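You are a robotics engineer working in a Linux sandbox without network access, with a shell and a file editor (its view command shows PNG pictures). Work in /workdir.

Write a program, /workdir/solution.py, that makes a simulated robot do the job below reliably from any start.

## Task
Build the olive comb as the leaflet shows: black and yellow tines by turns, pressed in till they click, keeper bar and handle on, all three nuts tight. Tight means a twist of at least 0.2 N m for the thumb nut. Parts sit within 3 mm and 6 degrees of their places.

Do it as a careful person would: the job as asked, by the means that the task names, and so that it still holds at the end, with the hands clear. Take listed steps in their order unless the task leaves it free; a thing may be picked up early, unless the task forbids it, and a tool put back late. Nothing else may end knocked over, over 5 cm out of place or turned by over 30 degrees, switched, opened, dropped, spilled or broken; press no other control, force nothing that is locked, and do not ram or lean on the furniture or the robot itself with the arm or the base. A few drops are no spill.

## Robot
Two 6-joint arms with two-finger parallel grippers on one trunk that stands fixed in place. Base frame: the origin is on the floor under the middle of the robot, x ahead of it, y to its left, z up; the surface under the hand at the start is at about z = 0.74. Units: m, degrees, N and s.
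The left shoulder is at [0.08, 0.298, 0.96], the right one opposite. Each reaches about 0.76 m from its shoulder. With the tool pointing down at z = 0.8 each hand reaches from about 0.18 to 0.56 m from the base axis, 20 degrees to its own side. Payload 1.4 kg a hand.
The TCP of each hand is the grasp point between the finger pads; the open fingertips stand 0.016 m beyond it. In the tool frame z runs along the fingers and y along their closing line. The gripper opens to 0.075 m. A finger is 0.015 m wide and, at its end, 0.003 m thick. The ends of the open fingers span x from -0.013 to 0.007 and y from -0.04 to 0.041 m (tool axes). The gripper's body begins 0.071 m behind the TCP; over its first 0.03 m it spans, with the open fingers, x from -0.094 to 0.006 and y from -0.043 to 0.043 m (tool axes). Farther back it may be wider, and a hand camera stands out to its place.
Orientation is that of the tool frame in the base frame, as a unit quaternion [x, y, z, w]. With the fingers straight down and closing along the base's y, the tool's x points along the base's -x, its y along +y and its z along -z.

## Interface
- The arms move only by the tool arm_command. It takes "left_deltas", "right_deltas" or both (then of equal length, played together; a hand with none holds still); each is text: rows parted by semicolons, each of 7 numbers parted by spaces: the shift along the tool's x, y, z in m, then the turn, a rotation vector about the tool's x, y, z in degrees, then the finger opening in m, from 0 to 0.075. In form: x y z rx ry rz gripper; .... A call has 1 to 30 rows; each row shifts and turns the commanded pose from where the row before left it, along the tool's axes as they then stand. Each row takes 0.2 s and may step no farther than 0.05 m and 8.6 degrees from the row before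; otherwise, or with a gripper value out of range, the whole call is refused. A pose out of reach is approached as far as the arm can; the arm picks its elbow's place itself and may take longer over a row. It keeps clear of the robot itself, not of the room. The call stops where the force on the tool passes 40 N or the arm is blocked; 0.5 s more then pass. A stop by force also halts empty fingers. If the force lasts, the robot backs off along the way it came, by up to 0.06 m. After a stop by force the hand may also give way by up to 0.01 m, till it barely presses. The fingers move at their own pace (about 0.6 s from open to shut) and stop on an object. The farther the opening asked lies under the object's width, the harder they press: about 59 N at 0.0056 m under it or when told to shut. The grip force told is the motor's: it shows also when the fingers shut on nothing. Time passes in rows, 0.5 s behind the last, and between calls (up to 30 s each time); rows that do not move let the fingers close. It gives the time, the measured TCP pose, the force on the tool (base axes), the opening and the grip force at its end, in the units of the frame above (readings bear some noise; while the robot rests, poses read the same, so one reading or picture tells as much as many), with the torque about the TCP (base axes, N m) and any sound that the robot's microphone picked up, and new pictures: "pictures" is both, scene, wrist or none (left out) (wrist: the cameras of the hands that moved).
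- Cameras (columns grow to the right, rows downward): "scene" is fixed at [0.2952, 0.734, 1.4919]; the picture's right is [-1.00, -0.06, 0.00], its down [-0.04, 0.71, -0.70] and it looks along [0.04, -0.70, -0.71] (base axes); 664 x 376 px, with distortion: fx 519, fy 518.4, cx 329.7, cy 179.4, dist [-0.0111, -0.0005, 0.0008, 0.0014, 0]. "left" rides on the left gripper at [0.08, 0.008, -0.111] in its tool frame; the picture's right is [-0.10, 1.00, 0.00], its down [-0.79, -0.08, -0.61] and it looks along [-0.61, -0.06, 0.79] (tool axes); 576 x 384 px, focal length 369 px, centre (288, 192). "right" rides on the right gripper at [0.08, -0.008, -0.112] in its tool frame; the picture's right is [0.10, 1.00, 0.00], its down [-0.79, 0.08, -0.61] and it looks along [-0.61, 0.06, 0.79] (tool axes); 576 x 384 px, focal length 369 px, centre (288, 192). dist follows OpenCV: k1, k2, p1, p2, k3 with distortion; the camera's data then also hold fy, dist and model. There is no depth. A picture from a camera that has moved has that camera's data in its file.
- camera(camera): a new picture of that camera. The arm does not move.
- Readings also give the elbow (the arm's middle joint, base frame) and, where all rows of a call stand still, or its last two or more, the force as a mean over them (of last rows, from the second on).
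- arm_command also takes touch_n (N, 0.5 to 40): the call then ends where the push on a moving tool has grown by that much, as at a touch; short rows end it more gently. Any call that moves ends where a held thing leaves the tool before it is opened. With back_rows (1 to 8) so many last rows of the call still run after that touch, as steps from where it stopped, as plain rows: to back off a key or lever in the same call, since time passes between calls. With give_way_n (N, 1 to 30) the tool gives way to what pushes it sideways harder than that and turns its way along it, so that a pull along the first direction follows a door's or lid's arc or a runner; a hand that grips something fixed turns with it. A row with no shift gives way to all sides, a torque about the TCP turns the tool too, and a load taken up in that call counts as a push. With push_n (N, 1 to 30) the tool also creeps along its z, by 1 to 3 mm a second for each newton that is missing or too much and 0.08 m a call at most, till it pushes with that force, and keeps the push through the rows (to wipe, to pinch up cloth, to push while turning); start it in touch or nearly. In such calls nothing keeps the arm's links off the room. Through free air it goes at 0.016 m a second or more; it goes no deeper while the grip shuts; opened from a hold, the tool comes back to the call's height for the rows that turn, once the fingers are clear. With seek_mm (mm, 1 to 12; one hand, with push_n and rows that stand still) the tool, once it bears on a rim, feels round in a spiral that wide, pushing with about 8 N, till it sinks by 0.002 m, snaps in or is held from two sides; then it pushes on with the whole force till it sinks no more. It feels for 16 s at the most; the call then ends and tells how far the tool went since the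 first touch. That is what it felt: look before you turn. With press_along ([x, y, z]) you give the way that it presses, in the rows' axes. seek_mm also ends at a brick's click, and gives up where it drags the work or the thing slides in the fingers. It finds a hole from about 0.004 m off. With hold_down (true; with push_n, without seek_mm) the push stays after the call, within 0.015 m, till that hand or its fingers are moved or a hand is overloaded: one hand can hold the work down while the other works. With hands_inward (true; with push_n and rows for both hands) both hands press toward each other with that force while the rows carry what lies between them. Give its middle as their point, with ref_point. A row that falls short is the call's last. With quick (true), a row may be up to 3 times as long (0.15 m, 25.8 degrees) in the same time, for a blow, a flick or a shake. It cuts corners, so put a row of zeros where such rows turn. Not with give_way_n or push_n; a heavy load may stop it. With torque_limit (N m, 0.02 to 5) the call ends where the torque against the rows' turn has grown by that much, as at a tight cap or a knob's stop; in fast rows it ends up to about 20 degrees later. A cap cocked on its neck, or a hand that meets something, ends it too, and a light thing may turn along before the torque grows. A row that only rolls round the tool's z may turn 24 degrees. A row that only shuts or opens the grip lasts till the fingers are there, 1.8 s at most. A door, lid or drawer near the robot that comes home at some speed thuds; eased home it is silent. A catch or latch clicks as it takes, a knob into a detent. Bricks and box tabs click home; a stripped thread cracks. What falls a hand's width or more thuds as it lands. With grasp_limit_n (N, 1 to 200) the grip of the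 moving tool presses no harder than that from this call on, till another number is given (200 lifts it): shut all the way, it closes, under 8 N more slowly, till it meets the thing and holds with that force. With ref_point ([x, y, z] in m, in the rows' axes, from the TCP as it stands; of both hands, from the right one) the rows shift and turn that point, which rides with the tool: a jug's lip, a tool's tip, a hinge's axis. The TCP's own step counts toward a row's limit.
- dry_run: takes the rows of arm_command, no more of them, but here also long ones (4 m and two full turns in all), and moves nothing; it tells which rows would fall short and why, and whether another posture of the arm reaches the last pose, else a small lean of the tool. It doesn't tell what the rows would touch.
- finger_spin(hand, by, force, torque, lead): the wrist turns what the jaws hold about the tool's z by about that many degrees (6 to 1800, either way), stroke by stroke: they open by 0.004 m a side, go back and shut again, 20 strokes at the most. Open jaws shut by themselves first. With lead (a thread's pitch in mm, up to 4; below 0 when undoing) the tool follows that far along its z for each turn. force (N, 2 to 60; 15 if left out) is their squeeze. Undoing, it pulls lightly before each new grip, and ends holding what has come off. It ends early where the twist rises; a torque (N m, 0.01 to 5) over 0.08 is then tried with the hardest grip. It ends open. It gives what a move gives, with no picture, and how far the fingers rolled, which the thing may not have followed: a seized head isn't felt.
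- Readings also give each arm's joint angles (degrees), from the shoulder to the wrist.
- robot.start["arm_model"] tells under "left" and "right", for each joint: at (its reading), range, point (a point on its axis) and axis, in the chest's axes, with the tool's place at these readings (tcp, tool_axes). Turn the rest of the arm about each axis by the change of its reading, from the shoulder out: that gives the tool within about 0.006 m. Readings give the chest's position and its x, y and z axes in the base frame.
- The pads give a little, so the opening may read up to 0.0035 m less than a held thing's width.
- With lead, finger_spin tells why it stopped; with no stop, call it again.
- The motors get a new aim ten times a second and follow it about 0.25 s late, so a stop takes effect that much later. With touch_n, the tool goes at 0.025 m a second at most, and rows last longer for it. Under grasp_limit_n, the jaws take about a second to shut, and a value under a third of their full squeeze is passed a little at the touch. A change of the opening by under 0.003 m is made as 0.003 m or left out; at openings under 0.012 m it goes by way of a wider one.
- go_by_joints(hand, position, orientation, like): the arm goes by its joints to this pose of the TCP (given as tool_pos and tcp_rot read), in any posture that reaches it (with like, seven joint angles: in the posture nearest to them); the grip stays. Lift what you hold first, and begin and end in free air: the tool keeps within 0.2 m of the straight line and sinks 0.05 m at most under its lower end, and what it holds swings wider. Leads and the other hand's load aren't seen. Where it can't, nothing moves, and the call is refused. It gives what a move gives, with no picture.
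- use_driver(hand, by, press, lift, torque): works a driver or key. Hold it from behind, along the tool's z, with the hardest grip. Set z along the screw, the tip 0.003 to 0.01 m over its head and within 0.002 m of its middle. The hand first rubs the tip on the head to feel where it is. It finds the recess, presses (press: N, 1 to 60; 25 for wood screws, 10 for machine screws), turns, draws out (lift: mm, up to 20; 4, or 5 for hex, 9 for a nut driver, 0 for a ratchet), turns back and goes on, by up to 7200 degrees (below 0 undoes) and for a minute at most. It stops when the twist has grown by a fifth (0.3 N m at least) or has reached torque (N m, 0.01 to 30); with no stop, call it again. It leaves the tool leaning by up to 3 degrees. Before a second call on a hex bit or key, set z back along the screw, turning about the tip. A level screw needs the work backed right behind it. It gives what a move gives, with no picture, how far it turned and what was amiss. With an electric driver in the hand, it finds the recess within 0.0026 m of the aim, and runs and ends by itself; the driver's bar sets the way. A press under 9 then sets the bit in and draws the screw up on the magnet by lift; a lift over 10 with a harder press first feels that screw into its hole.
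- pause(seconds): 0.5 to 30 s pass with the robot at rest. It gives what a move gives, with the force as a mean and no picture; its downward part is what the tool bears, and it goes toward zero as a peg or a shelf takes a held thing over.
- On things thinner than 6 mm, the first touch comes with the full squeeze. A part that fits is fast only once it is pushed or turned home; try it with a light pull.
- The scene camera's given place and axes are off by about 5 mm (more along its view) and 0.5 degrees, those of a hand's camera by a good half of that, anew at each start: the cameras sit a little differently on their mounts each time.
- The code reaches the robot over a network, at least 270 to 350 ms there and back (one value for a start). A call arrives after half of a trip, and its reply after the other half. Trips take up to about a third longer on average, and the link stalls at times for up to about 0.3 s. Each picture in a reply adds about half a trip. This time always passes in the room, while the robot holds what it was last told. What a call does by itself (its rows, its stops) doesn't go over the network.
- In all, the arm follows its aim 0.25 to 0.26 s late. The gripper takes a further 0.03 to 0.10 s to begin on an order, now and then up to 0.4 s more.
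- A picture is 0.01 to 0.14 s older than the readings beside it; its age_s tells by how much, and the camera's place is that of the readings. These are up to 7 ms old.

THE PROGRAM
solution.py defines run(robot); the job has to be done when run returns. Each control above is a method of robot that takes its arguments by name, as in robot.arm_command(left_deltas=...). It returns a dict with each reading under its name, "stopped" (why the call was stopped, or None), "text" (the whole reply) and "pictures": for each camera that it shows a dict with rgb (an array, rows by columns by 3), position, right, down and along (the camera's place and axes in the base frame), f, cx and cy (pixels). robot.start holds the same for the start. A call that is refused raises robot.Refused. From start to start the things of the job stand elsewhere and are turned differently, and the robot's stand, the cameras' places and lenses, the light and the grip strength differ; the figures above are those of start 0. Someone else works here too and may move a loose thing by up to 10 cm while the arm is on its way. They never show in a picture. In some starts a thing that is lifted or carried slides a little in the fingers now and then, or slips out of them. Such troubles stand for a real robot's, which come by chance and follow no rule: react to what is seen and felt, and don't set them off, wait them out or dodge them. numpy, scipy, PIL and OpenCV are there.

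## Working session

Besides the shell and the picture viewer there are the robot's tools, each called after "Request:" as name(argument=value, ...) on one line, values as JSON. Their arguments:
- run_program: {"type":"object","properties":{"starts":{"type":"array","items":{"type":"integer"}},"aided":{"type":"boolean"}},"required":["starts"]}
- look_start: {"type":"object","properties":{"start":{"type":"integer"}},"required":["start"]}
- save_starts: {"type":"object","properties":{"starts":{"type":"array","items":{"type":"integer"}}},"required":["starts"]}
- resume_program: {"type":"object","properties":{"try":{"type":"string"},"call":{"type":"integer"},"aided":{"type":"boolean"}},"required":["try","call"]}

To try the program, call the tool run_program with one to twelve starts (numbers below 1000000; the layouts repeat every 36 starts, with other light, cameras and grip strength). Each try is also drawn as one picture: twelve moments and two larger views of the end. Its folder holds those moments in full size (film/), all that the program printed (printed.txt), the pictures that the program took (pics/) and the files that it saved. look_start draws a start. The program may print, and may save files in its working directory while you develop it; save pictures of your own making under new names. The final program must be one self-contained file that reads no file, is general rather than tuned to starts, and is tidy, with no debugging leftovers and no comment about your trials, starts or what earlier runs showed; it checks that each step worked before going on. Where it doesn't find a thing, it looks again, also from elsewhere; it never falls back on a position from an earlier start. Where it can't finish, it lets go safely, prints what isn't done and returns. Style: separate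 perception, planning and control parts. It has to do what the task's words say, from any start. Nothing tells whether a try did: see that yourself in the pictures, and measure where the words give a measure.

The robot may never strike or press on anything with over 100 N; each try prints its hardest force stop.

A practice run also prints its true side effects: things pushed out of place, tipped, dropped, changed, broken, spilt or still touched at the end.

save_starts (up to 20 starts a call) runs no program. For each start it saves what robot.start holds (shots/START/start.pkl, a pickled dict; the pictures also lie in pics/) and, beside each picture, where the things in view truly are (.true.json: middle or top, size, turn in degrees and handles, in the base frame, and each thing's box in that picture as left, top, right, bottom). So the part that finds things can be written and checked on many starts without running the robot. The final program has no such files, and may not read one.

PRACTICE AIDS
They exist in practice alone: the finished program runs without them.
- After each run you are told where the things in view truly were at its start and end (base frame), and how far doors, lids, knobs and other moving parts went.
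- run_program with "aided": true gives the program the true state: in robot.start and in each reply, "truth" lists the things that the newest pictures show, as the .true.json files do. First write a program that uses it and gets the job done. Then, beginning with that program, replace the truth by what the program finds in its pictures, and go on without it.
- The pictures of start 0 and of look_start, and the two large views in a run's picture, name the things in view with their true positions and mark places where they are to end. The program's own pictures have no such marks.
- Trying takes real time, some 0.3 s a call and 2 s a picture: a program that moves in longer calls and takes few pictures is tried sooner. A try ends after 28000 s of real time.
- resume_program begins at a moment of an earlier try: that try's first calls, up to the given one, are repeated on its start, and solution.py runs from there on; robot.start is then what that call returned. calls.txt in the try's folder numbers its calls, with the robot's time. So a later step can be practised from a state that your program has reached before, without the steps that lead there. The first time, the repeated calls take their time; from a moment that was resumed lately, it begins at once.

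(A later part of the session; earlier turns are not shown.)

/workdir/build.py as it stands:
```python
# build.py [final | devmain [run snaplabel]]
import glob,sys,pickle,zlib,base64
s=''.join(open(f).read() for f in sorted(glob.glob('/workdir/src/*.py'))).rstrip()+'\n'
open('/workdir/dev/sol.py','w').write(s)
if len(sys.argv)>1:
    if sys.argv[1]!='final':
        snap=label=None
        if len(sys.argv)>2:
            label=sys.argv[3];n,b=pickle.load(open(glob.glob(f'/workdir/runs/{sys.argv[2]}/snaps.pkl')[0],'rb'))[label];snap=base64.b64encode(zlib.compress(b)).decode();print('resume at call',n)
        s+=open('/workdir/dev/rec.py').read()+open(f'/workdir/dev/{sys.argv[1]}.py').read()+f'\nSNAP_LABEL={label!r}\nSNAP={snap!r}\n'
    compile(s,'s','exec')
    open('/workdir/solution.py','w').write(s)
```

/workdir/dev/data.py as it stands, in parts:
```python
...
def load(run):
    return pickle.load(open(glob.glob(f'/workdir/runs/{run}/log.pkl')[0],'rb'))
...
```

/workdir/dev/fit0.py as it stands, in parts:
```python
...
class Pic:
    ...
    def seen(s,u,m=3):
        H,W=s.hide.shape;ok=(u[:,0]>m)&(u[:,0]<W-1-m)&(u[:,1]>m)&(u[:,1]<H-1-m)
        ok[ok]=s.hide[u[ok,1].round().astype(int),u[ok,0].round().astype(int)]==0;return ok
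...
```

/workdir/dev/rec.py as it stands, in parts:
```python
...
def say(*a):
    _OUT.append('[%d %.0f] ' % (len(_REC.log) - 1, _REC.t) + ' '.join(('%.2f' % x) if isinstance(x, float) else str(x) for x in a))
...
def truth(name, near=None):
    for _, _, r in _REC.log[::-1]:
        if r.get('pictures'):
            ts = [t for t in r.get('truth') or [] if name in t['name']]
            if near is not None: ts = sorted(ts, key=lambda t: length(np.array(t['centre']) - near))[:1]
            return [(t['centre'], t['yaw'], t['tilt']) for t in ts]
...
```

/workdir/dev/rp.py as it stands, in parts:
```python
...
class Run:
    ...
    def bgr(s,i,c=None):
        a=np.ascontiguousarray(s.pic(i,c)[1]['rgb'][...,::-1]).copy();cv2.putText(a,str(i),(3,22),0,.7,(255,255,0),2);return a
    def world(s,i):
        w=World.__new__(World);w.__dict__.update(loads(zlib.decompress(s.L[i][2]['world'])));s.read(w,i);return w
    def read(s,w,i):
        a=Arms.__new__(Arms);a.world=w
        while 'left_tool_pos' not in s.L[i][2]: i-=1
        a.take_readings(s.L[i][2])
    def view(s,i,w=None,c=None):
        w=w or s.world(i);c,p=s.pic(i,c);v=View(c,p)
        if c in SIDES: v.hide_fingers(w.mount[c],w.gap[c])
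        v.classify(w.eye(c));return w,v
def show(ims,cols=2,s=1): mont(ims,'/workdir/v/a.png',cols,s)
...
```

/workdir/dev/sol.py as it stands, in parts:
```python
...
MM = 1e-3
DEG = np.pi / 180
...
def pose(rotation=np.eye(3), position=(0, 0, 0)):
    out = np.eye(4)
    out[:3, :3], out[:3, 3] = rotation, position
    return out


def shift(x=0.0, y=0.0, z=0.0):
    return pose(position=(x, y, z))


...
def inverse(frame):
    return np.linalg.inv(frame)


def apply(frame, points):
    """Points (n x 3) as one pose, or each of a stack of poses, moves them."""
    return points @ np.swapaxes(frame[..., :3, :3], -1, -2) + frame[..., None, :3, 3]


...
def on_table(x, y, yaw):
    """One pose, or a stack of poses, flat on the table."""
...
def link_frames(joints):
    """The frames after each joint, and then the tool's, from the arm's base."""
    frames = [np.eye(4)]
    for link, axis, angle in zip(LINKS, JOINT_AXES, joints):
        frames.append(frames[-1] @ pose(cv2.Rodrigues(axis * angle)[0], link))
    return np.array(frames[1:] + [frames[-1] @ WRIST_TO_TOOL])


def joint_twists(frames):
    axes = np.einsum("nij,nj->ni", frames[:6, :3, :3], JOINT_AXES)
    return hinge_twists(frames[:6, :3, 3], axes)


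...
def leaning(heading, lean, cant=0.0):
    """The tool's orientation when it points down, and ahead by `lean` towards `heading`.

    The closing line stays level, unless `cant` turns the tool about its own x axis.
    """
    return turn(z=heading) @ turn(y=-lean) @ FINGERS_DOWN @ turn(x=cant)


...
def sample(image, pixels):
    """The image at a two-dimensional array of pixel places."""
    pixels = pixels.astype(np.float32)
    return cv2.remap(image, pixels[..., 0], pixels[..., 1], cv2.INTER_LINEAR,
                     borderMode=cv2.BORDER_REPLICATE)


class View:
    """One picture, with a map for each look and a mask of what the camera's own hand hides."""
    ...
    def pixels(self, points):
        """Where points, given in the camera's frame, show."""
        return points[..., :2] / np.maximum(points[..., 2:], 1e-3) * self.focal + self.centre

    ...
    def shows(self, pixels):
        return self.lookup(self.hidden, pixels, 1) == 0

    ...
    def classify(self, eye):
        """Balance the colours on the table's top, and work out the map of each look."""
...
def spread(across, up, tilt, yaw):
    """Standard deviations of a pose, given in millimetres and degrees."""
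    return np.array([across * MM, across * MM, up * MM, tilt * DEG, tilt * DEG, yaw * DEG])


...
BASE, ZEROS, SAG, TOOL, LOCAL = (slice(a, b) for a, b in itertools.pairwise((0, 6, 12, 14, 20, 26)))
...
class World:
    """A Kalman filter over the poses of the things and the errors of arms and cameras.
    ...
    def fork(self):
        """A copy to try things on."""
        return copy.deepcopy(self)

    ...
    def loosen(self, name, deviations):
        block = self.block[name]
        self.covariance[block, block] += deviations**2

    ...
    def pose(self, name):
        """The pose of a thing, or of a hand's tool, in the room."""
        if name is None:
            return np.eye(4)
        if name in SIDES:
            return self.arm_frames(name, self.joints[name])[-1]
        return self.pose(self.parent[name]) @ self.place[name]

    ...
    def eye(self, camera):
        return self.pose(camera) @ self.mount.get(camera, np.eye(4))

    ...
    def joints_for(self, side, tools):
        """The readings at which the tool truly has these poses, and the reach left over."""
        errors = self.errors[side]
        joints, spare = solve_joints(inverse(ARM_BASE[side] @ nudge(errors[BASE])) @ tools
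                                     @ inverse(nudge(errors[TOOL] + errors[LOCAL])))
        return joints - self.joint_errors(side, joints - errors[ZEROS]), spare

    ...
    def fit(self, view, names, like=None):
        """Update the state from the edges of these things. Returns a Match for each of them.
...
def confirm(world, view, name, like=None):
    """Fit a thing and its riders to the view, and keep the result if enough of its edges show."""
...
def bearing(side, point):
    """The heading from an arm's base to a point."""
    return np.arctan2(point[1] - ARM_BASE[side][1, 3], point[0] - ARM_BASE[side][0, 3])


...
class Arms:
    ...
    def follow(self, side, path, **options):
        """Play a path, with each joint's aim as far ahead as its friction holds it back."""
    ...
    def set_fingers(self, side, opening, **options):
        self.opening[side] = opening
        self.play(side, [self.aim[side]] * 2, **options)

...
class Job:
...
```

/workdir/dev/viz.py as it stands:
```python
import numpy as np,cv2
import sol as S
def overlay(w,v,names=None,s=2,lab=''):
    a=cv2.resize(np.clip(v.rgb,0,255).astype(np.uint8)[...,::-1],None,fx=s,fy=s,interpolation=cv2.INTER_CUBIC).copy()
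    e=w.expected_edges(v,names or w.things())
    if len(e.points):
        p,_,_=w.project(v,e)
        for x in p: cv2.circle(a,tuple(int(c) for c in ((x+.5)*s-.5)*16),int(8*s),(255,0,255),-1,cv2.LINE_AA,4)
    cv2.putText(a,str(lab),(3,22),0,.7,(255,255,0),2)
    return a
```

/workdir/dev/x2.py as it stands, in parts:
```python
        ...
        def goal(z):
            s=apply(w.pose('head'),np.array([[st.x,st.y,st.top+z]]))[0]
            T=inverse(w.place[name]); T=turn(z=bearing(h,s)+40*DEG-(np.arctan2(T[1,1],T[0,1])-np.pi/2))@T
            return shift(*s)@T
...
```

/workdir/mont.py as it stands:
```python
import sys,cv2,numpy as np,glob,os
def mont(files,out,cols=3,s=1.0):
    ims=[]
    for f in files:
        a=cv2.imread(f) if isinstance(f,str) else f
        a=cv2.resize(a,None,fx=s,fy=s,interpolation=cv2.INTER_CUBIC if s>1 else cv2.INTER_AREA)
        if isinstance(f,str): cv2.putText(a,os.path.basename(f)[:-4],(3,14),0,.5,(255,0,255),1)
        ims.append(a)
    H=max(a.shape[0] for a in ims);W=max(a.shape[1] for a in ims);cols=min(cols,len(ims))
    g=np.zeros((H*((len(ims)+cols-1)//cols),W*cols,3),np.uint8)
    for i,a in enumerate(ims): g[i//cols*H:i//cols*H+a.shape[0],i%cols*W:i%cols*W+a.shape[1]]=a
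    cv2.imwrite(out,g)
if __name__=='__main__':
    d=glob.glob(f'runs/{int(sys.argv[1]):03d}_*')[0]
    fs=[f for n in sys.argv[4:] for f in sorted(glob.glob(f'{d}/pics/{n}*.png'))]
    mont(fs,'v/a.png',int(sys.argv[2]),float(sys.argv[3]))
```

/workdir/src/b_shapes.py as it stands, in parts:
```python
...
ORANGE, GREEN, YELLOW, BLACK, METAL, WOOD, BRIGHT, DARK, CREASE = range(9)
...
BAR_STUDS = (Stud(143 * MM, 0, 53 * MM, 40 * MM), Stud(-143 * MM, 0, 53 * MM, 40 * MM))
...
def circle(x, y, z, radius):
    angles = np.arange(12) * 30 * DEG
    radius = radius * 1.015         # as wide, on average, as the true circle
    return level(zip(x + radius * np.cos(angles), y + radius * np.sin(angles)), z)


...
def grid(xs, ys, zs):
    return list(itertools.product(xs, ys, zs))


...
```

```bash
cd /workdir/dev && export OMP_NUM_THREADS=1 && cat > t4.py <<'E'
from rp import *
R=Run('008')
for h,ii in (('left',(42,49,60,71,82,93)),('right',(96,103,114,125,136,147))):
    w0=R.world(ii[1])
    for i in ii:
        w=w0.fork();R.read(w,i);w.errors[h][LOCAL]=0;w.covariance[:]=0
        sd=np.zeros(26);sd[ZEROS]=.4*DEG;w.loosen(h,sd);z0=w.errors[h][ZEROS].copy();T0=w.pose(h)
        w,v=R.view(i,w);m=w.fit(v,['head'])
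        print(h,i,(w.errors[h][ZEROS]-z0)/DEG,(w.pose(h)-T0)[:3,3]/MM,np.sqrt(np.diag(w.covariance))[w.block[h]][ZEROS]/DEG,m)
ims=[]
for i in (152,155,169):
    w,v=R.view(i);ims.append(overlay(w,v,s=4)[250:850,750:1450])
ims.append(cv2.resize(R.bgr(171),None,fx=4,fy=4)[250:850,750:1450])
show(ims,2,.8)
E
python t4.py
cat > x3.py <<'E'
def main(job, rec, label):
    w, a = job.world, job.arms
    h='right';name=job.name;st=BAR_STUDS[0]
    def tau():
        f=link_frames(w.joints[h]);F=np.array(a.reply[h+'_contact_force']);return joint_twists(f).T@np.r_[F,np.cross(f[-1][:3,3],F)+a.reply[h+'_ft_torque']]
    def err(goal,tag):
        say(tag,(w.pose(h)[:3,3]-goal[:3,3])/MM,'lead',(a.aim[h]-w.joints[h])/DEG,'tau',tau(),w.gap[h]/MM,a.reply[h+'_gripper_force'])
    c=w.pose(h)[:3,3].copy();b=bearing(h,c)
    def T(roll,dz=0): return shift(*c)@shift(z=dz)@leaning(b+roll*DEG,0)
    def arc(r0,r1,dz,n): return w.joints_for(h,np.array([T(r0+(r1-r0)*s,dz*s) for s in np.linspace(0,1,n+1)[1:]]))[0]
    a.set_fingers(h,0,grasp_limit_n=12)
    for k in range(12):
        a.follow(h,arc(40,-80,-.5*MM,16),torque_limit=.2);c[2]-=.5*MM;err(T(-80),'stroke')
        a.set_fingers(h,.036)
        a.follow(h,arc(-80,40,0,16))
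        if k%3==2:
            w.loosen('head',spread(2,0,0,1));confirm(w,a.view(h),'head');say(truth('nut',c),truth('head'))
        a.set_fingers(h,0,grasp_limit_n=12);err(T(40),'  regrip')
E
cd .. && python build.py x3 008_start11 on
```

```text
left 42 [-0.07  0.06 -0.01 -0.03  0.06 -0.04] [-0.25 -0.33 -0.44] [0.05 0.12 0.21 0.18 0.13 0.07] {'head': Match(expected=707, shown=593)}
left 49 [-0.22 -0.03  0.08 -0.08  0.05  0.07] [-1.08 -1.42 -0.05] [0.05 0.12 0.21 0.17 0.12 0.07] {'head': Match(expected=705, shown=580)}
left 60 [-0.   -0.02  0.1  -0.06  0.09 -0.11] [-0.02  0.41 -0.28] [0.05 0.12 0.2  0.17 0.12 0.07] {'head': Match(expected=736, shown=595)}
left 71 [ 0.12  0.03  0.03 -0.07  0.07  0.03] [ 0.76  0.92 -0.37] [0.05 0.12 0.21 0.18 0.13 0.07] {'head': Match(expected=713, shown=594)}
left 82 [-0.17  0.01  0.03 -0.04  0.03  0.  ] [-0.86 -1.07 -0.19] [0.05 0.12 0.21 0.18 0.12 0.07] {'head': Match(expected=711, shown=592)}
left 93 [-0.21 -0.07  0.06 -0.06  0.01 -0.01] [-1.   -1.47  0.29] [0.05 0.12 0.21 0.17 0.12 0.07] {'head': Match(expected=710, shown=585)}
right 96 [-0.01  0.04 -0.08 -0.01  0.11  0.11] [0.29 0.33 0.01] [0.06 0.13 0.18 0.16 0.12 0.09] {'head': Match(expected=571, shown=525)}
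right 103 [-0.18  0.1  -0.04 -0.17  0.01  0.22] [ 1.2  -0.96 -0.64] [0.07 0.14 0.21 0.18 0.12 0.11] {'head': Match(expected=514, shown=469)}
right 114 [ 0.16  0.09 -0.04 -0.19  0.16  0.15] [ 0.17  1.62 -0.61] [0.06 0.13 0.2  0.17 0.12 0.1 ] {'head': Match(expected=533, shown=476)}
right 125 [ 0.07  0.1   0.01 -0.21  0.23  0.17] [ 0.15  1.15 -0.85] [0.06 0.12 0.18 0.15 0.11 0.09] {'head': Match(expected=616, shown=581)}
right 136 [-0.03  0.08 -0.01 -0.14  0.13  0.14] [ 0.42  0.2  -0.59] [0.06 0.13 0.18 0.16 0.12 0.1 ] {'head': Match(expected=569, shown=517)}
right 147 [-0.19  0.1   0.   -0.17  0.05  0.21] [ 0.95 -1.04 -0.78] [0.06 0.14 0.2  0.18 0.12 0.1 ] {'head': Match(expected=525, shown=470)}
resume at call 169
```

View /workdir/v/a.png

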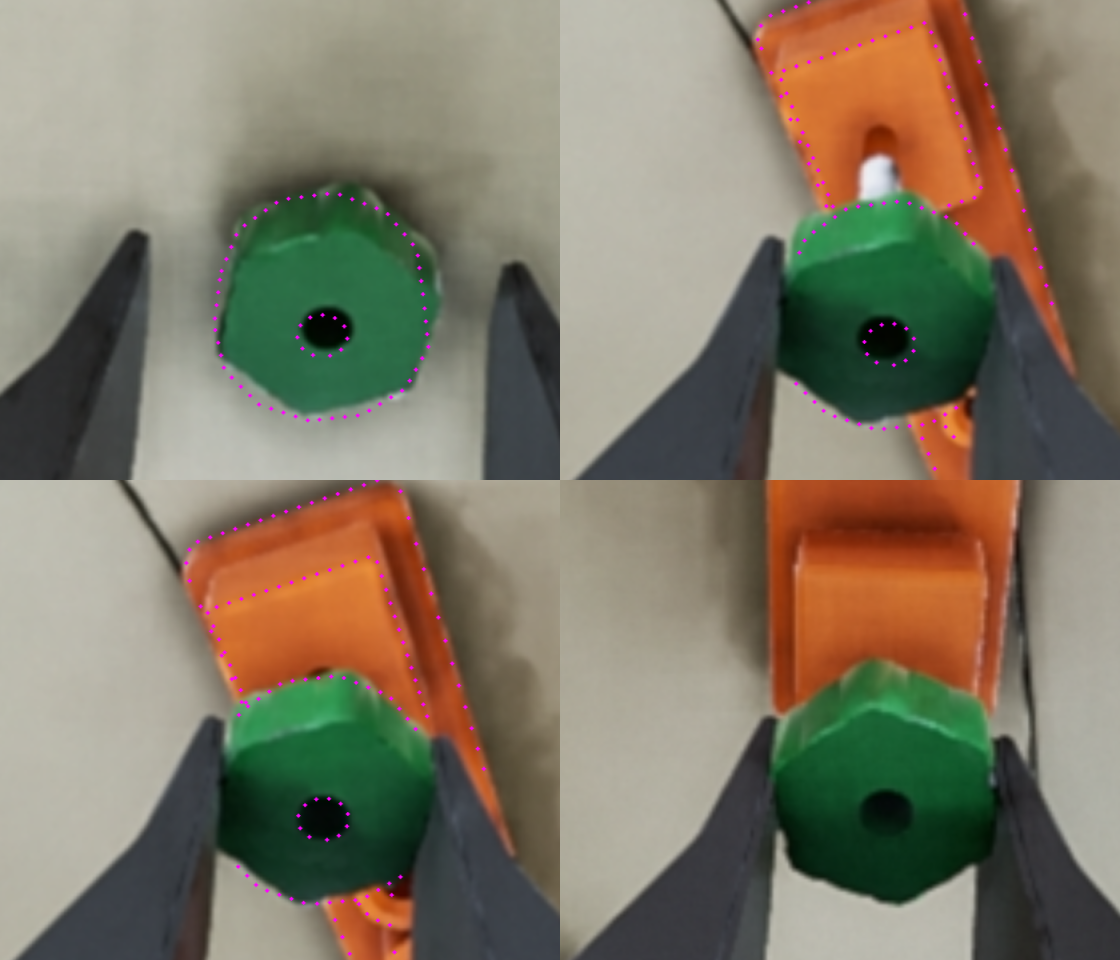

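Request:
resume_program(try="008_start11", call=169, aided=true)

```text
start 11: the program ran to its end; ended at 236 s after 0 calls; force stops 0; side effects: comb nut0 is still touched; picture: runs/009_start11/film.png
truly, at the start (base frame, m): comb head middle [0.423, -0.053, 0.767], turned -100.0 degrees; keeper bar middle [0.239, -0.279, 0.746], turned -103.0 degrees; comb handle middle [0.339, -0.355, 0.753], turned 169.0 degrees; long tine middle [0.497, 0.35, 0.794], turned -119.0 degrees; long tine middle [0.48, 0.318, 0.794], turned -119.0 degrees; long tine middle [0.462, 0.287, 0.794], turned -119.0 degrees; long tine middle [0.444, 0.255, 0.794], turned -119.0 degrees; long tine middle [0.427, 0.224, 0.794], turned -119.0 degrees; long tine middle [0.409, 0.193, 0.794], turned -119.0 degrees; short tine middle [0.447, 0.357, 0.783], turned -119.0 degrees; short tine middle [0.429, 0.326, 0.783], turned -119.0 degrees; short tine middle [0.411, 0.295, 0.783], turned -119.0 degrees; short tine middle [0.394, 0.263, 0.783], turned -119.0 degrees; short tine middle [0.376, 0.232, 0.783], turned -119.0 degrees; thumb nut middle [0.514, -0.32, 0.748], turned 20.0 degrees; thumb nut middle [0.536, -0.395, 0.748], turned 138.0 degrees
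truly, at the end (base frame, m): comb head middle [0.423, -0.053, 0.767], turned -100.0 degrees; keeper bar middle [0.239, -0.279, 0.746], turned -103.0 degrees; comb handle middle [0.339, -0.355, 0.753], turned 169.0 degrees; long tine middle [0.497, 0.35, 0.794], turned -119.0 degrees; long tine middle [0.48, 0.318, 0.794], turned -119.0 degrees; long tine middle [0.462, 0.287, 0.794], turned -119.0 degrees; long tine middle [0.444, 0.255, 0.794], turned -119.0 degrees; long tine middle [0.427, 0.224, 0.794], turned -119.0 degrees; long tine middle [0.409, 0.193, 0.794], turned -119.0 degrees; short tine middle [0.447, 0.357, 0.783], turned -119.0 degrees; short tine middle [0.429, 0.326, 0.783], turned -119.0 degrees; short tine middle [0.411, 0.295, 0.783], turned -119.0 degrees; short tine middle [0.394, 0.263, 0.783], turned -119.0 degrees; short tine middle [0.376, 0.232, 0.783], turned -119.0 degrees; thumb nut middle [0.432, -0.199, 0.795], turned 78.0 degrees; thumb nut middle [0.536, -0.395, 0.748], turned 138.0 degrees
 (most recent call last):
  File "solution.py", line 1282, in run
    job = rec.job = Job(rec)
                    ~~~^^^^^
  File "solution.py", line 1175, in __init__
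    self.world = World(robot.start["pictures"]["scene"])
                       ~~~~~~~~~~~~~~~~~~~~~~~^^^^^^^^^
KeyError: 'scene'
```

```bash
cd /workdir && python - <<'E'
s=open('dev/rec.py').read()
s=s.replace("""        job = rec.job = Job(rec)
""","""        if robot.start['time'] > 0: rec.start = {**robot.start, 'pictures': {'scene': dict(right=[1, 0, 0], down=[0, 1, 0], along=[0, 0, 1], position=[0, 0, 0])}}
        job = rec.job = Job(rec)
""")
open('dev/rec.py','w').write(s)
E
python build.py x3 008_start11 on
```

```text
resume at call 169
```

Request:
resume_program(try="008_start11", call=169, aided=true)

```text
start 11: the program ran to its end; ended at 386 s after 53 calls; force stops 0; side effects: comb nut0 is still touched; picture: runs/010_start11/film.png
truly, at the start (base frame, m): comb head middle [0.423, -0.053, 0.767], turned -100.0 degrees; keeper bar middle [0.239, -0.279, 0.746], turned -103.0 degrees; comb handle middle [0.339, -0.355, 0.753], turned 169.0 degrees; long tine middle [0.497, 0.35, 0.794], turned -119.0 degrees; long tine middle [0.48, 0.318, 0.794], turned -119.0 degrees; long tine middle [0.462, 0.287, 0.794], turned -119.0 degrees; long tine middle [0.444, 0.255, 0.794], turned -119.0 degrees; long tine middle [0.427, 0.224, 0.794], turned -119.0 degrees; long tine middle [0.409, 0.193, 0.794], turned -119.0 degrees; short tine middle [0.447, 0.357, 0.783], turned -119.0 degrees; short tine middle [0.429, 0.326, 0.783], turned -119.0 degrees; short tine middle [0.411, 0.295, 0.783], turned -119.0 degrees; short tine middle [0.394, 0.263, 0.783], turned -119.0 degrees; short tine middle [0.376, 0.232, 0.783], turned -119.0 degrees; thumb nut middle [0.514, -0.32, 0.748], turned 20.0 degrees; thumb nut middle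 [0.536, -0.395, 0.748], turned 138.0 degrees
truly, at the end (base frame, m): comb head middle [0.441, -0.058, 0.767], turned -108.0 degrees; keeper bar middle [0.239, -0.279, 0.746], turned -103.0 degrees; comb handle middle [0.339, -0.355, 0.753], turned 169.0 degrees; long tine middle [0.497, 0.35, 0.794], turned -119.0 degrees; long tine middle [0.48, 0.318, 0.794], turned -119.0 degrees; long tine middle [0.462, 0.287, 0.794], turned -119.0 degrees; long tine middle [0.444, 0.255, 0.794], turned -119.0 degrees; long tine middle [0.427, 0.224, 0.794], turned -119.0 degrees; long tine middle [0.409, 0.193, 0.794], turned -119.0 degrees; short tine middle [0.447, 0.357, 0.783], turned -119.0 degrees; short tine middle [0.394, 0.263, 0.783], turned -119.0 degrees; short tine middle [0.376, 0.232, 0.783], turned -119.0 degrees; thumb nut middle [0.429, -0.205, 0.791], turned 88.0 degrees; thumb nut middle [0.536, -0.395, 0.748], turned 138.0 degrees; thumb nut middle [0.527, -0.456, 0.748], turned 161.0 degrees; olive comb leaflet middle [0.691, 0.0, 0.873], turned -89.0 degrees
```

```bash
cd /workdir; cut -c1-400 runs/010_start11/out.txt | sed 's/  */ /g'
```

```text
[2 242] stroke [-1.88 -0.74 0.64] lead [-0.13 -0.14 0.01 -0.3 -0.1 -0.5 ] tau [-0.24 -0.59 -0.35 -0.1 0.02 0.09] 26.50 14.30
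[5 249] regrip [-0.44 0.56 -1.27] lead [ 0.06 -0.38 -0.09 0.22 0.01 0.1 ] tau [-0.18 -0.37 -1.03 -0.72 -0.08 0.05] 26.50 11.80
[6 253] stroke [-1.6 -0.44 -0.54] lead [-0.14 -0.28 -0.09 -0.15 -0.04 -0.27] tau [-0.22 -0.3 -1.37 -1.03 -0.09 -0.08] 26.50 11.20
[9 261] regrip [-1.65 -0.12 -0.07] lead [ 0.14 0.04 -0.49 0.25 -0.07 0.25] tau [-0.35 0.03 0.23 0.18 -0.13 -0.02] 26.50 14.40
[10 265] stroke [-1.89 1.06 0.27] lead [-0.31 -0.24 0.02 -0.3 -0.21 -0.4 ] tau [0.22 0.01 1.46 1.19 0.12 0.34] 26.50 15.10
[13 271] confirm right head True 125/177 [-1.5 1.1 0. ] [ 0. -0. -1.4]
[13 271] [([0.43, -0.199, 0.794], 80.0, 0)] [([0.426, -0.052, 0.767], -102.0, 0)]
[14 273] regrip [-1.21 0.39 -0.74] lead [ 0.12 -0.12 -0.32 0.31 0.03 0.19] tau [-0.3 -0.28 -0.43 -0.22 -0.13 0.03] 26.50 14.20
[15 278] stroke [-1.9 -0.09 -0.26] lead [-0.09 -0.28 -0.13 -0.09 -0.38 -0.53] tau [ 0.44 -0.57 -1.22 -0.8 0.18 -0.09] 26.50 13.40
[18 285] regrip [-2.33 0.44 -2.11] lead [ 0.01 -0.04 -0.88 0.78 -0.06 0.27] tau [-0.13 -0.52 -0.74 -0.33 -0.13 0.1 ] 26.50 12.20
[19 290] stroke [-2.63 0.58 -1.76] lead [-0.33 -0.31 -0.38 0.16 -0.05 -0.29] tau [0.01 0.36 1.74 1.23 0.01 0.32] 26.50 13.00
[22 297] regrip [-2.53 -1.25 -1.36] lead [ 0.23 0.05 -0.86 0.51 -0.06 0.07] tau [-0.65 0.27 0.32 0.13 -0.29 0.03] 26.50 15.10
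[23 302] stroke [-2.33 0.6 -0.54] lead [-0.31 -0.27 -0.12 -0.22 -0.09 -0.14] tau [-0.11 -0.5 -1.2 -0.83 0.06 -0.05] 26.50 14.90
[26 308] confirm right head True 130/185 [-1.3 4.9 0. ] [-0. -0. -1.7]
[26 308] [([0.43, -0.2, 0.793], 83.0, 0)] [([0.43, -0.053, 0.767], -103.0, 0)]
[27 311] regrip [-1.92 1.2 -2. ] lead [ 0.17 -0.11 -0.67 0.53 -0.06 0.06] tau [ 0.07 -0.13 -0.57 -0.4 -0.01 0.03] 26.50 11.00
[28 316] stroke [-2.64 -0.66 -1. ] lead [-0.11 -0.08 -0.64 0.49 -0.19 -0.59] tau [ 0.08 -0.53 -1.58 -1.03 0.08 -0.12] 26.50 11.70
[31 323] regrip [-1.14 -0.27 -0.94] lead [ 0.14 -0.17 -0.38 0.31 0.03 0.1 ] tau [ 0.12 -0.43 -0.88 -0.46 0.18 0. ] 26.50 14.70
[32 328] stroke [-2.33 -1.04 -0.55] lead [-0.02 -0.21 -0.24 -0.1 -0.18 -0.64] tau [ 0.22 -0.76 -1.42 -0.87 0.1 -0.07] 26.50 14.30
[35 336] regrip [-2.14 -0.57 -1.4 ] lead [ 0.14 -0.1 -0.62 0.38 -0.06 -0. ] tau [-0.09 -0.03 0.45 0.39 -0.04 -0.04] 26.20 15.30
[36 341] stroke [-2.25 -0.12 -0.91] lead [-0.2 -0.22 -0.3 0.05 -0.08 -0.46] tau [-0.4 -1.03 -2.52 -1.64 -0.11 -0.15] 26.20 15.30
[39 346] confirm right head True 123/182 [-0.6 4.9 0. ] [-0. -0. -2.3]
[39 346] [([0.429, -0.201, 0.792], 86.0, 0)] [([0.435, -0.054, 0.767], -106.0, 0)]
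[40 349] regrip [-1.57 1.15 -2.22] lead [ 0.16 -0.12 -0.81 0.63 0.05 0.15] tau [-0.37 -0.48 -0.66 -0.3 -0.13 0.06] 26.50 13.10
[41 354] stroke [-1.64 -1.15 -1.61] lead [-0.08 -0.19 -0.51 0.53 0. -0.32] tau [ 0.06 -0.78 -1.73 -1.17 0.07 -0.06] 26.50 12.70
[44 361] regrip [-2.2 -1.58 -2.59] lead [ 0.26 -0.11 -0.92 0.75 0.04 -0.1 ] tau [ 0.1 -0.02 -0.35 -0.24 -0.02 0.03] 26.90 15.10
[45 366] stroke [-2.52 -1.15 -2.51] lead [ 0. -0.38 -0.49 0.33 -0.19 -0.52] tau [0.67 1.08 2.3 1.32 0.12 0.37] 26.90 15.10
[48 373] regrip [-2.59 -0.84 -1.68] lead [ 0.12 -0.03 -0.83 0.52 0.03 -0.07] tau [-0.28 -0.06 -0.11 -0.05 -0.11 -0.02] 26.50 13.50
[49 378] stroke [-3.11 -1.06 -1.29] lead [ 0.01 -0.17 -0.53 0.15 -0.29 -0.7 ] tau [ 0.24 -0.87 -0.88 -0.43 0.27 0.04] 26.50 12.90
[52 383] confirm right head False 67/185 [-0. 0. 0.] [-0. -0. 0.]
[52 383] [([0.428, -0.204, 0.791], 88.0, 0)] [([0.44, -0.058, 0.767], -108.0, 0)]
[53 386] regrip [-2.9 -0.94 -2.77] lead [ 0.17 -0.06 -1.05 0.82 -0.01 0.12] tau [-0.27 0.17 0.45 0.28 -0.03 -0.07] 26.50 12.40
[53 386] real time 164.13 pictures 5
```

```bash
cd /workdir/dev && export OMP_NUM_THREADS=1
cat > t5.py <<'E'
from rp import *
for run in ('007','008'):
    R=Run(run);seen={}
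    for n,k,r in R.L:
        for t in r.get('truth') or []: seen.setdefault(t['name'],t)
    print(seen.keys());print([t for n,t in seen.items() if 'leaf' in n])
d=pickle.load(open('../shots/11/start.pkl','rb'));w=World(d['pictures']['scene'])
R=Run('008');w=R.world(40);ims=[]
T=on_table(.691-.012,-.002,-89*DEG)
for i in R.P[1:22]:
    w2=w.fork();R.read(w2,i);_,v=R.view(i,w2);eye=w2.eye(v.camera)
    vis=v.shows(v.pixels(apply(inverse(eye)@T,np.array(grid(np.linspace(-.2,.2,9),[-.08],[0.01]))))).mean()
    if vis>.4 and (v.camera!='scene' or i==7):
        a=cv2.resize(R.bgr(i),None,fx=1.5,fy=1.5)
        for p in v.pixels(apply(inverse(eye)@T,np.array(grid(np.linspace(-.2,.2,9),[-.1,-.08,-.06],[0])))): cv2.circle(a,tuple((p*1.5).astype(int)),2,(255,0,255),-1)
        ims.append(a)
print(len(ims));show(ims[:4],2,.9)
E
python t5.py
```

```text
dict_keys(['comb head', 'keeper bar', 'comb handle', 'long tine', 'short tine', 'thumb nut', 'tine board', 'olive comb leaflet'])
[{'name': 'olive comb leaflet', 'centre': [0.752, -0.092, 0.873], 'size': [0.42, 0.193, 0.265], 'yaw': -94.0, 'tilt': 0, 'foot_top_z': [0.74, 1.005]}]
dict_keys(['comb head', 'keeper bar', 'comb handle', 'long tine', 'short tine', 'thumb nut', 'olive comb leaflet', 'tine board'])
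[{'name': 'olive comb leaflet', 'centre': [0.691, 0.0, 0.873], 'size': [0.42, 0.193, 0.265], 'yaw': -89.0, 'tilt': 0, 'foot_top_z': [0.74, 1.005]}]
8
```

View /workdir/v/a.png

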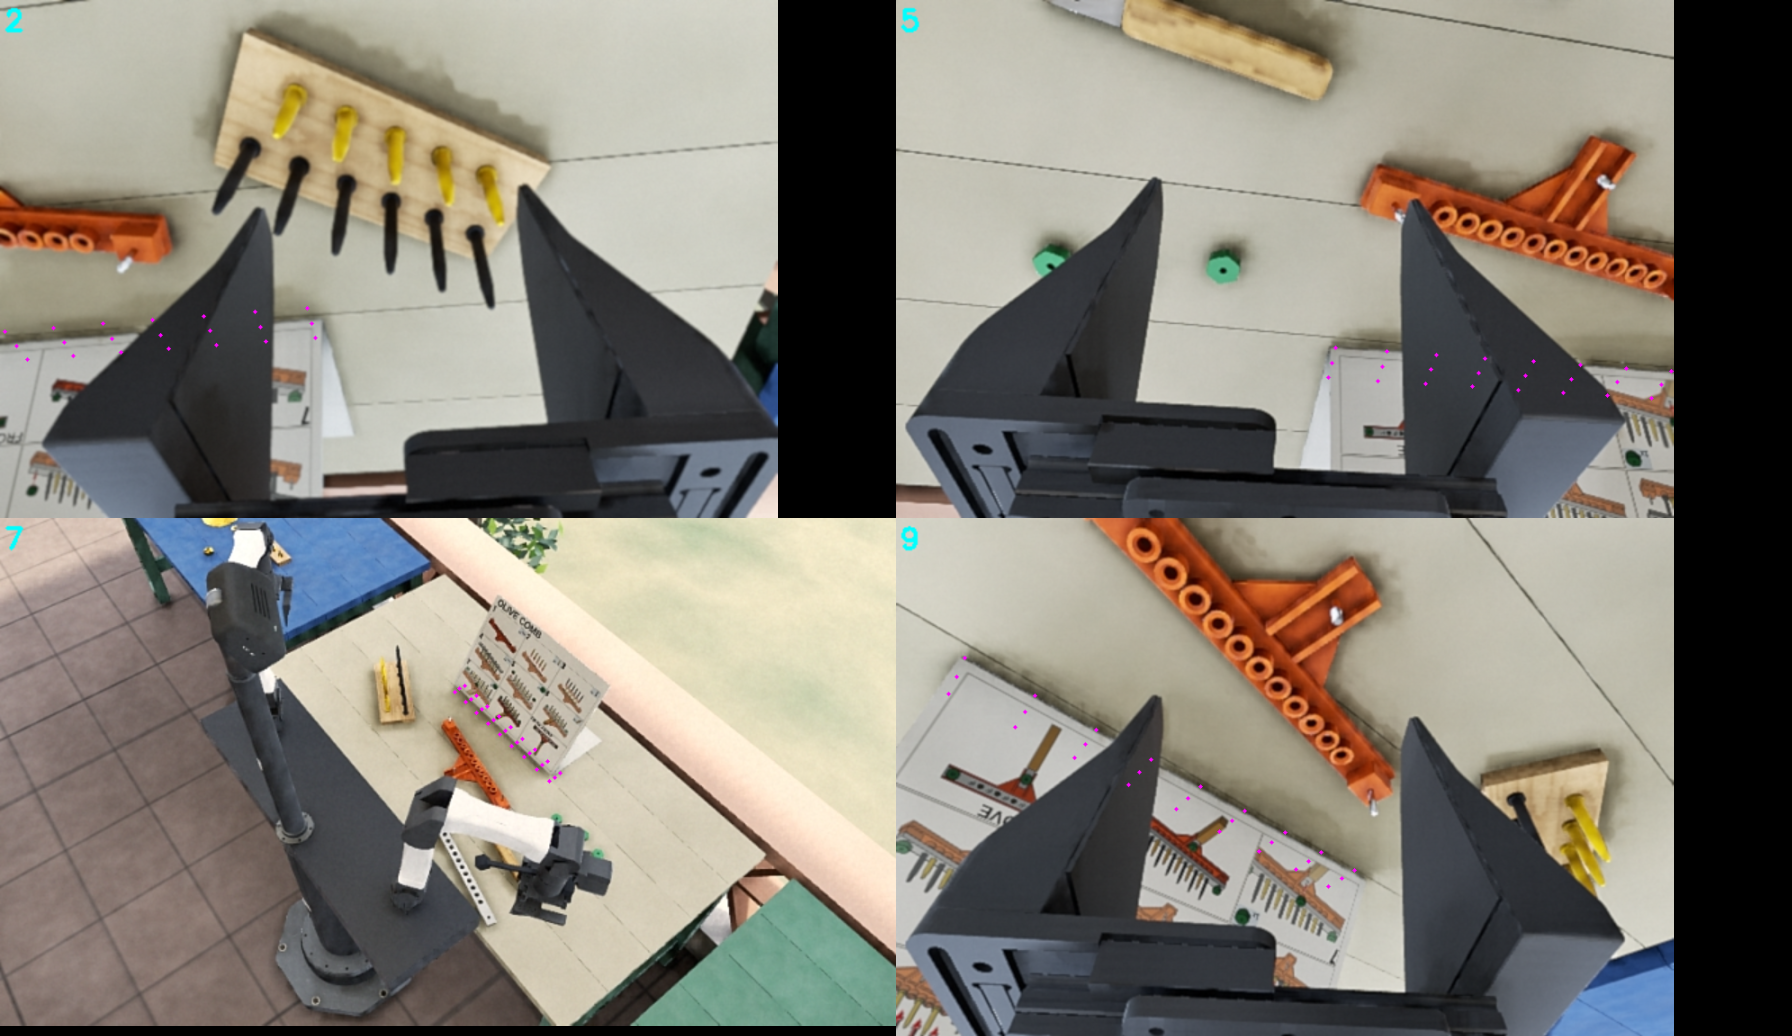

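```bash
cd /workdir/dev && export OMP_NUM_THREADS=1 && cat > t6.py <<'E'
from rp import *
ims=[]
for i,T in ((11,on_table(.691,0,-89*DEG)),(25,on_table(.752,-.092,-94*DEG))):
    d=pickle.load(open(f'../shots/{i}/start.pkl','rb'));w=World(d['pictures']['scene']);v=View('scene',d['pictures']['scene']);v.classify(w.eye('scene'))
    X,Sg=np.meshgrid(np.arange(-250,250),np.arange(370,-40,-1));s=Sg/328
    P=np.stack([X,-96.5+193*s,265*s],-1)*MM
    px=v.pixels(apply(inverse(w.eye('scene'))@T,P.reshape(-1,3))).reshape(*X.shape,2)
    a=np.ascontiguousarray(np.clip(sample(v.rgb,px),0,255).astype(np.uint8)[...,::-1])
    for x in range(-200,201,50):
        for y in range(0,330,50): cv2.circle(a,(x+250,370-y),1,(255,0,255),-1)
    ims+=[a,(np.stack([sample(v.maps[k],px) for k in (METAL,WOOD,ORANGE)],-1)*255).astype(np.uint8)]
show(ims,2,1.3)
E
python t6.py
```

```text
(no output)
```

View /workdir/v/a.png

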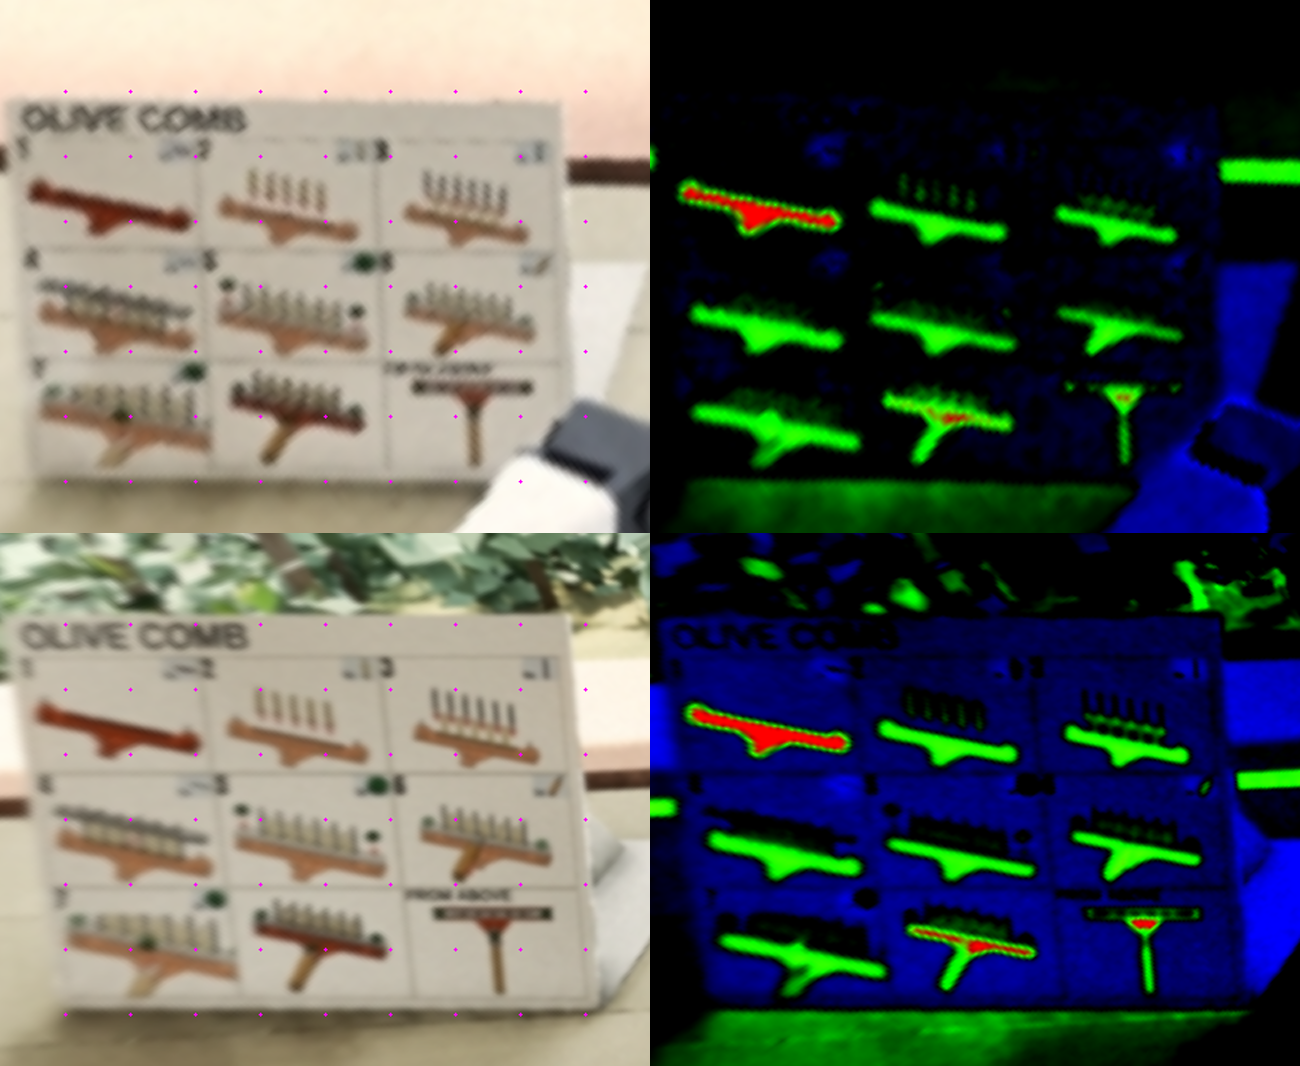

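```bash
cd /workdir/dev && export OMP_NUM_THREADS=1 && sed -i 's|s=Sg/328|s=Sg/297|; s|-96.5+193\*s|-96.5+134*s|; s|^show(ims,2,1.3)||' t6.py && cat >> t6.py <<'E'
R=Run('008')
w,v=R.view(152);T=w.pose('nut 1')
for i,z in ((152,17),(150,17)):
    if i not in R.P: i=max(k for k in R.P if k<152)
    w,v=R.view(i)
    X,Y=np.meshgrid(np.arange(-25,25,.1),np.arange(20.5,-20.5,-.1));P=np.stack([X,Y,X*0+z],-1)*MM
    px=v.pixels(apply(inverse(w.eye('right'))@T,P.reshape(-1,3))).reshape(*X.shape,2)
    a=np.ascontiguousarray(np.clip(sample(v.rgb,px),0,255).astype(np.uint8)[...,::-1])
    for x in range(0,500,50):
        for y in range(5,410,50): cv2.circle(a,(x,y),1,(255,0,255),-1)
    ims.append(a)
show([ims[0],ims[2],ims[4],ims[5]],2,1.3)
E
python t6.py
```

```text
(no output)
```

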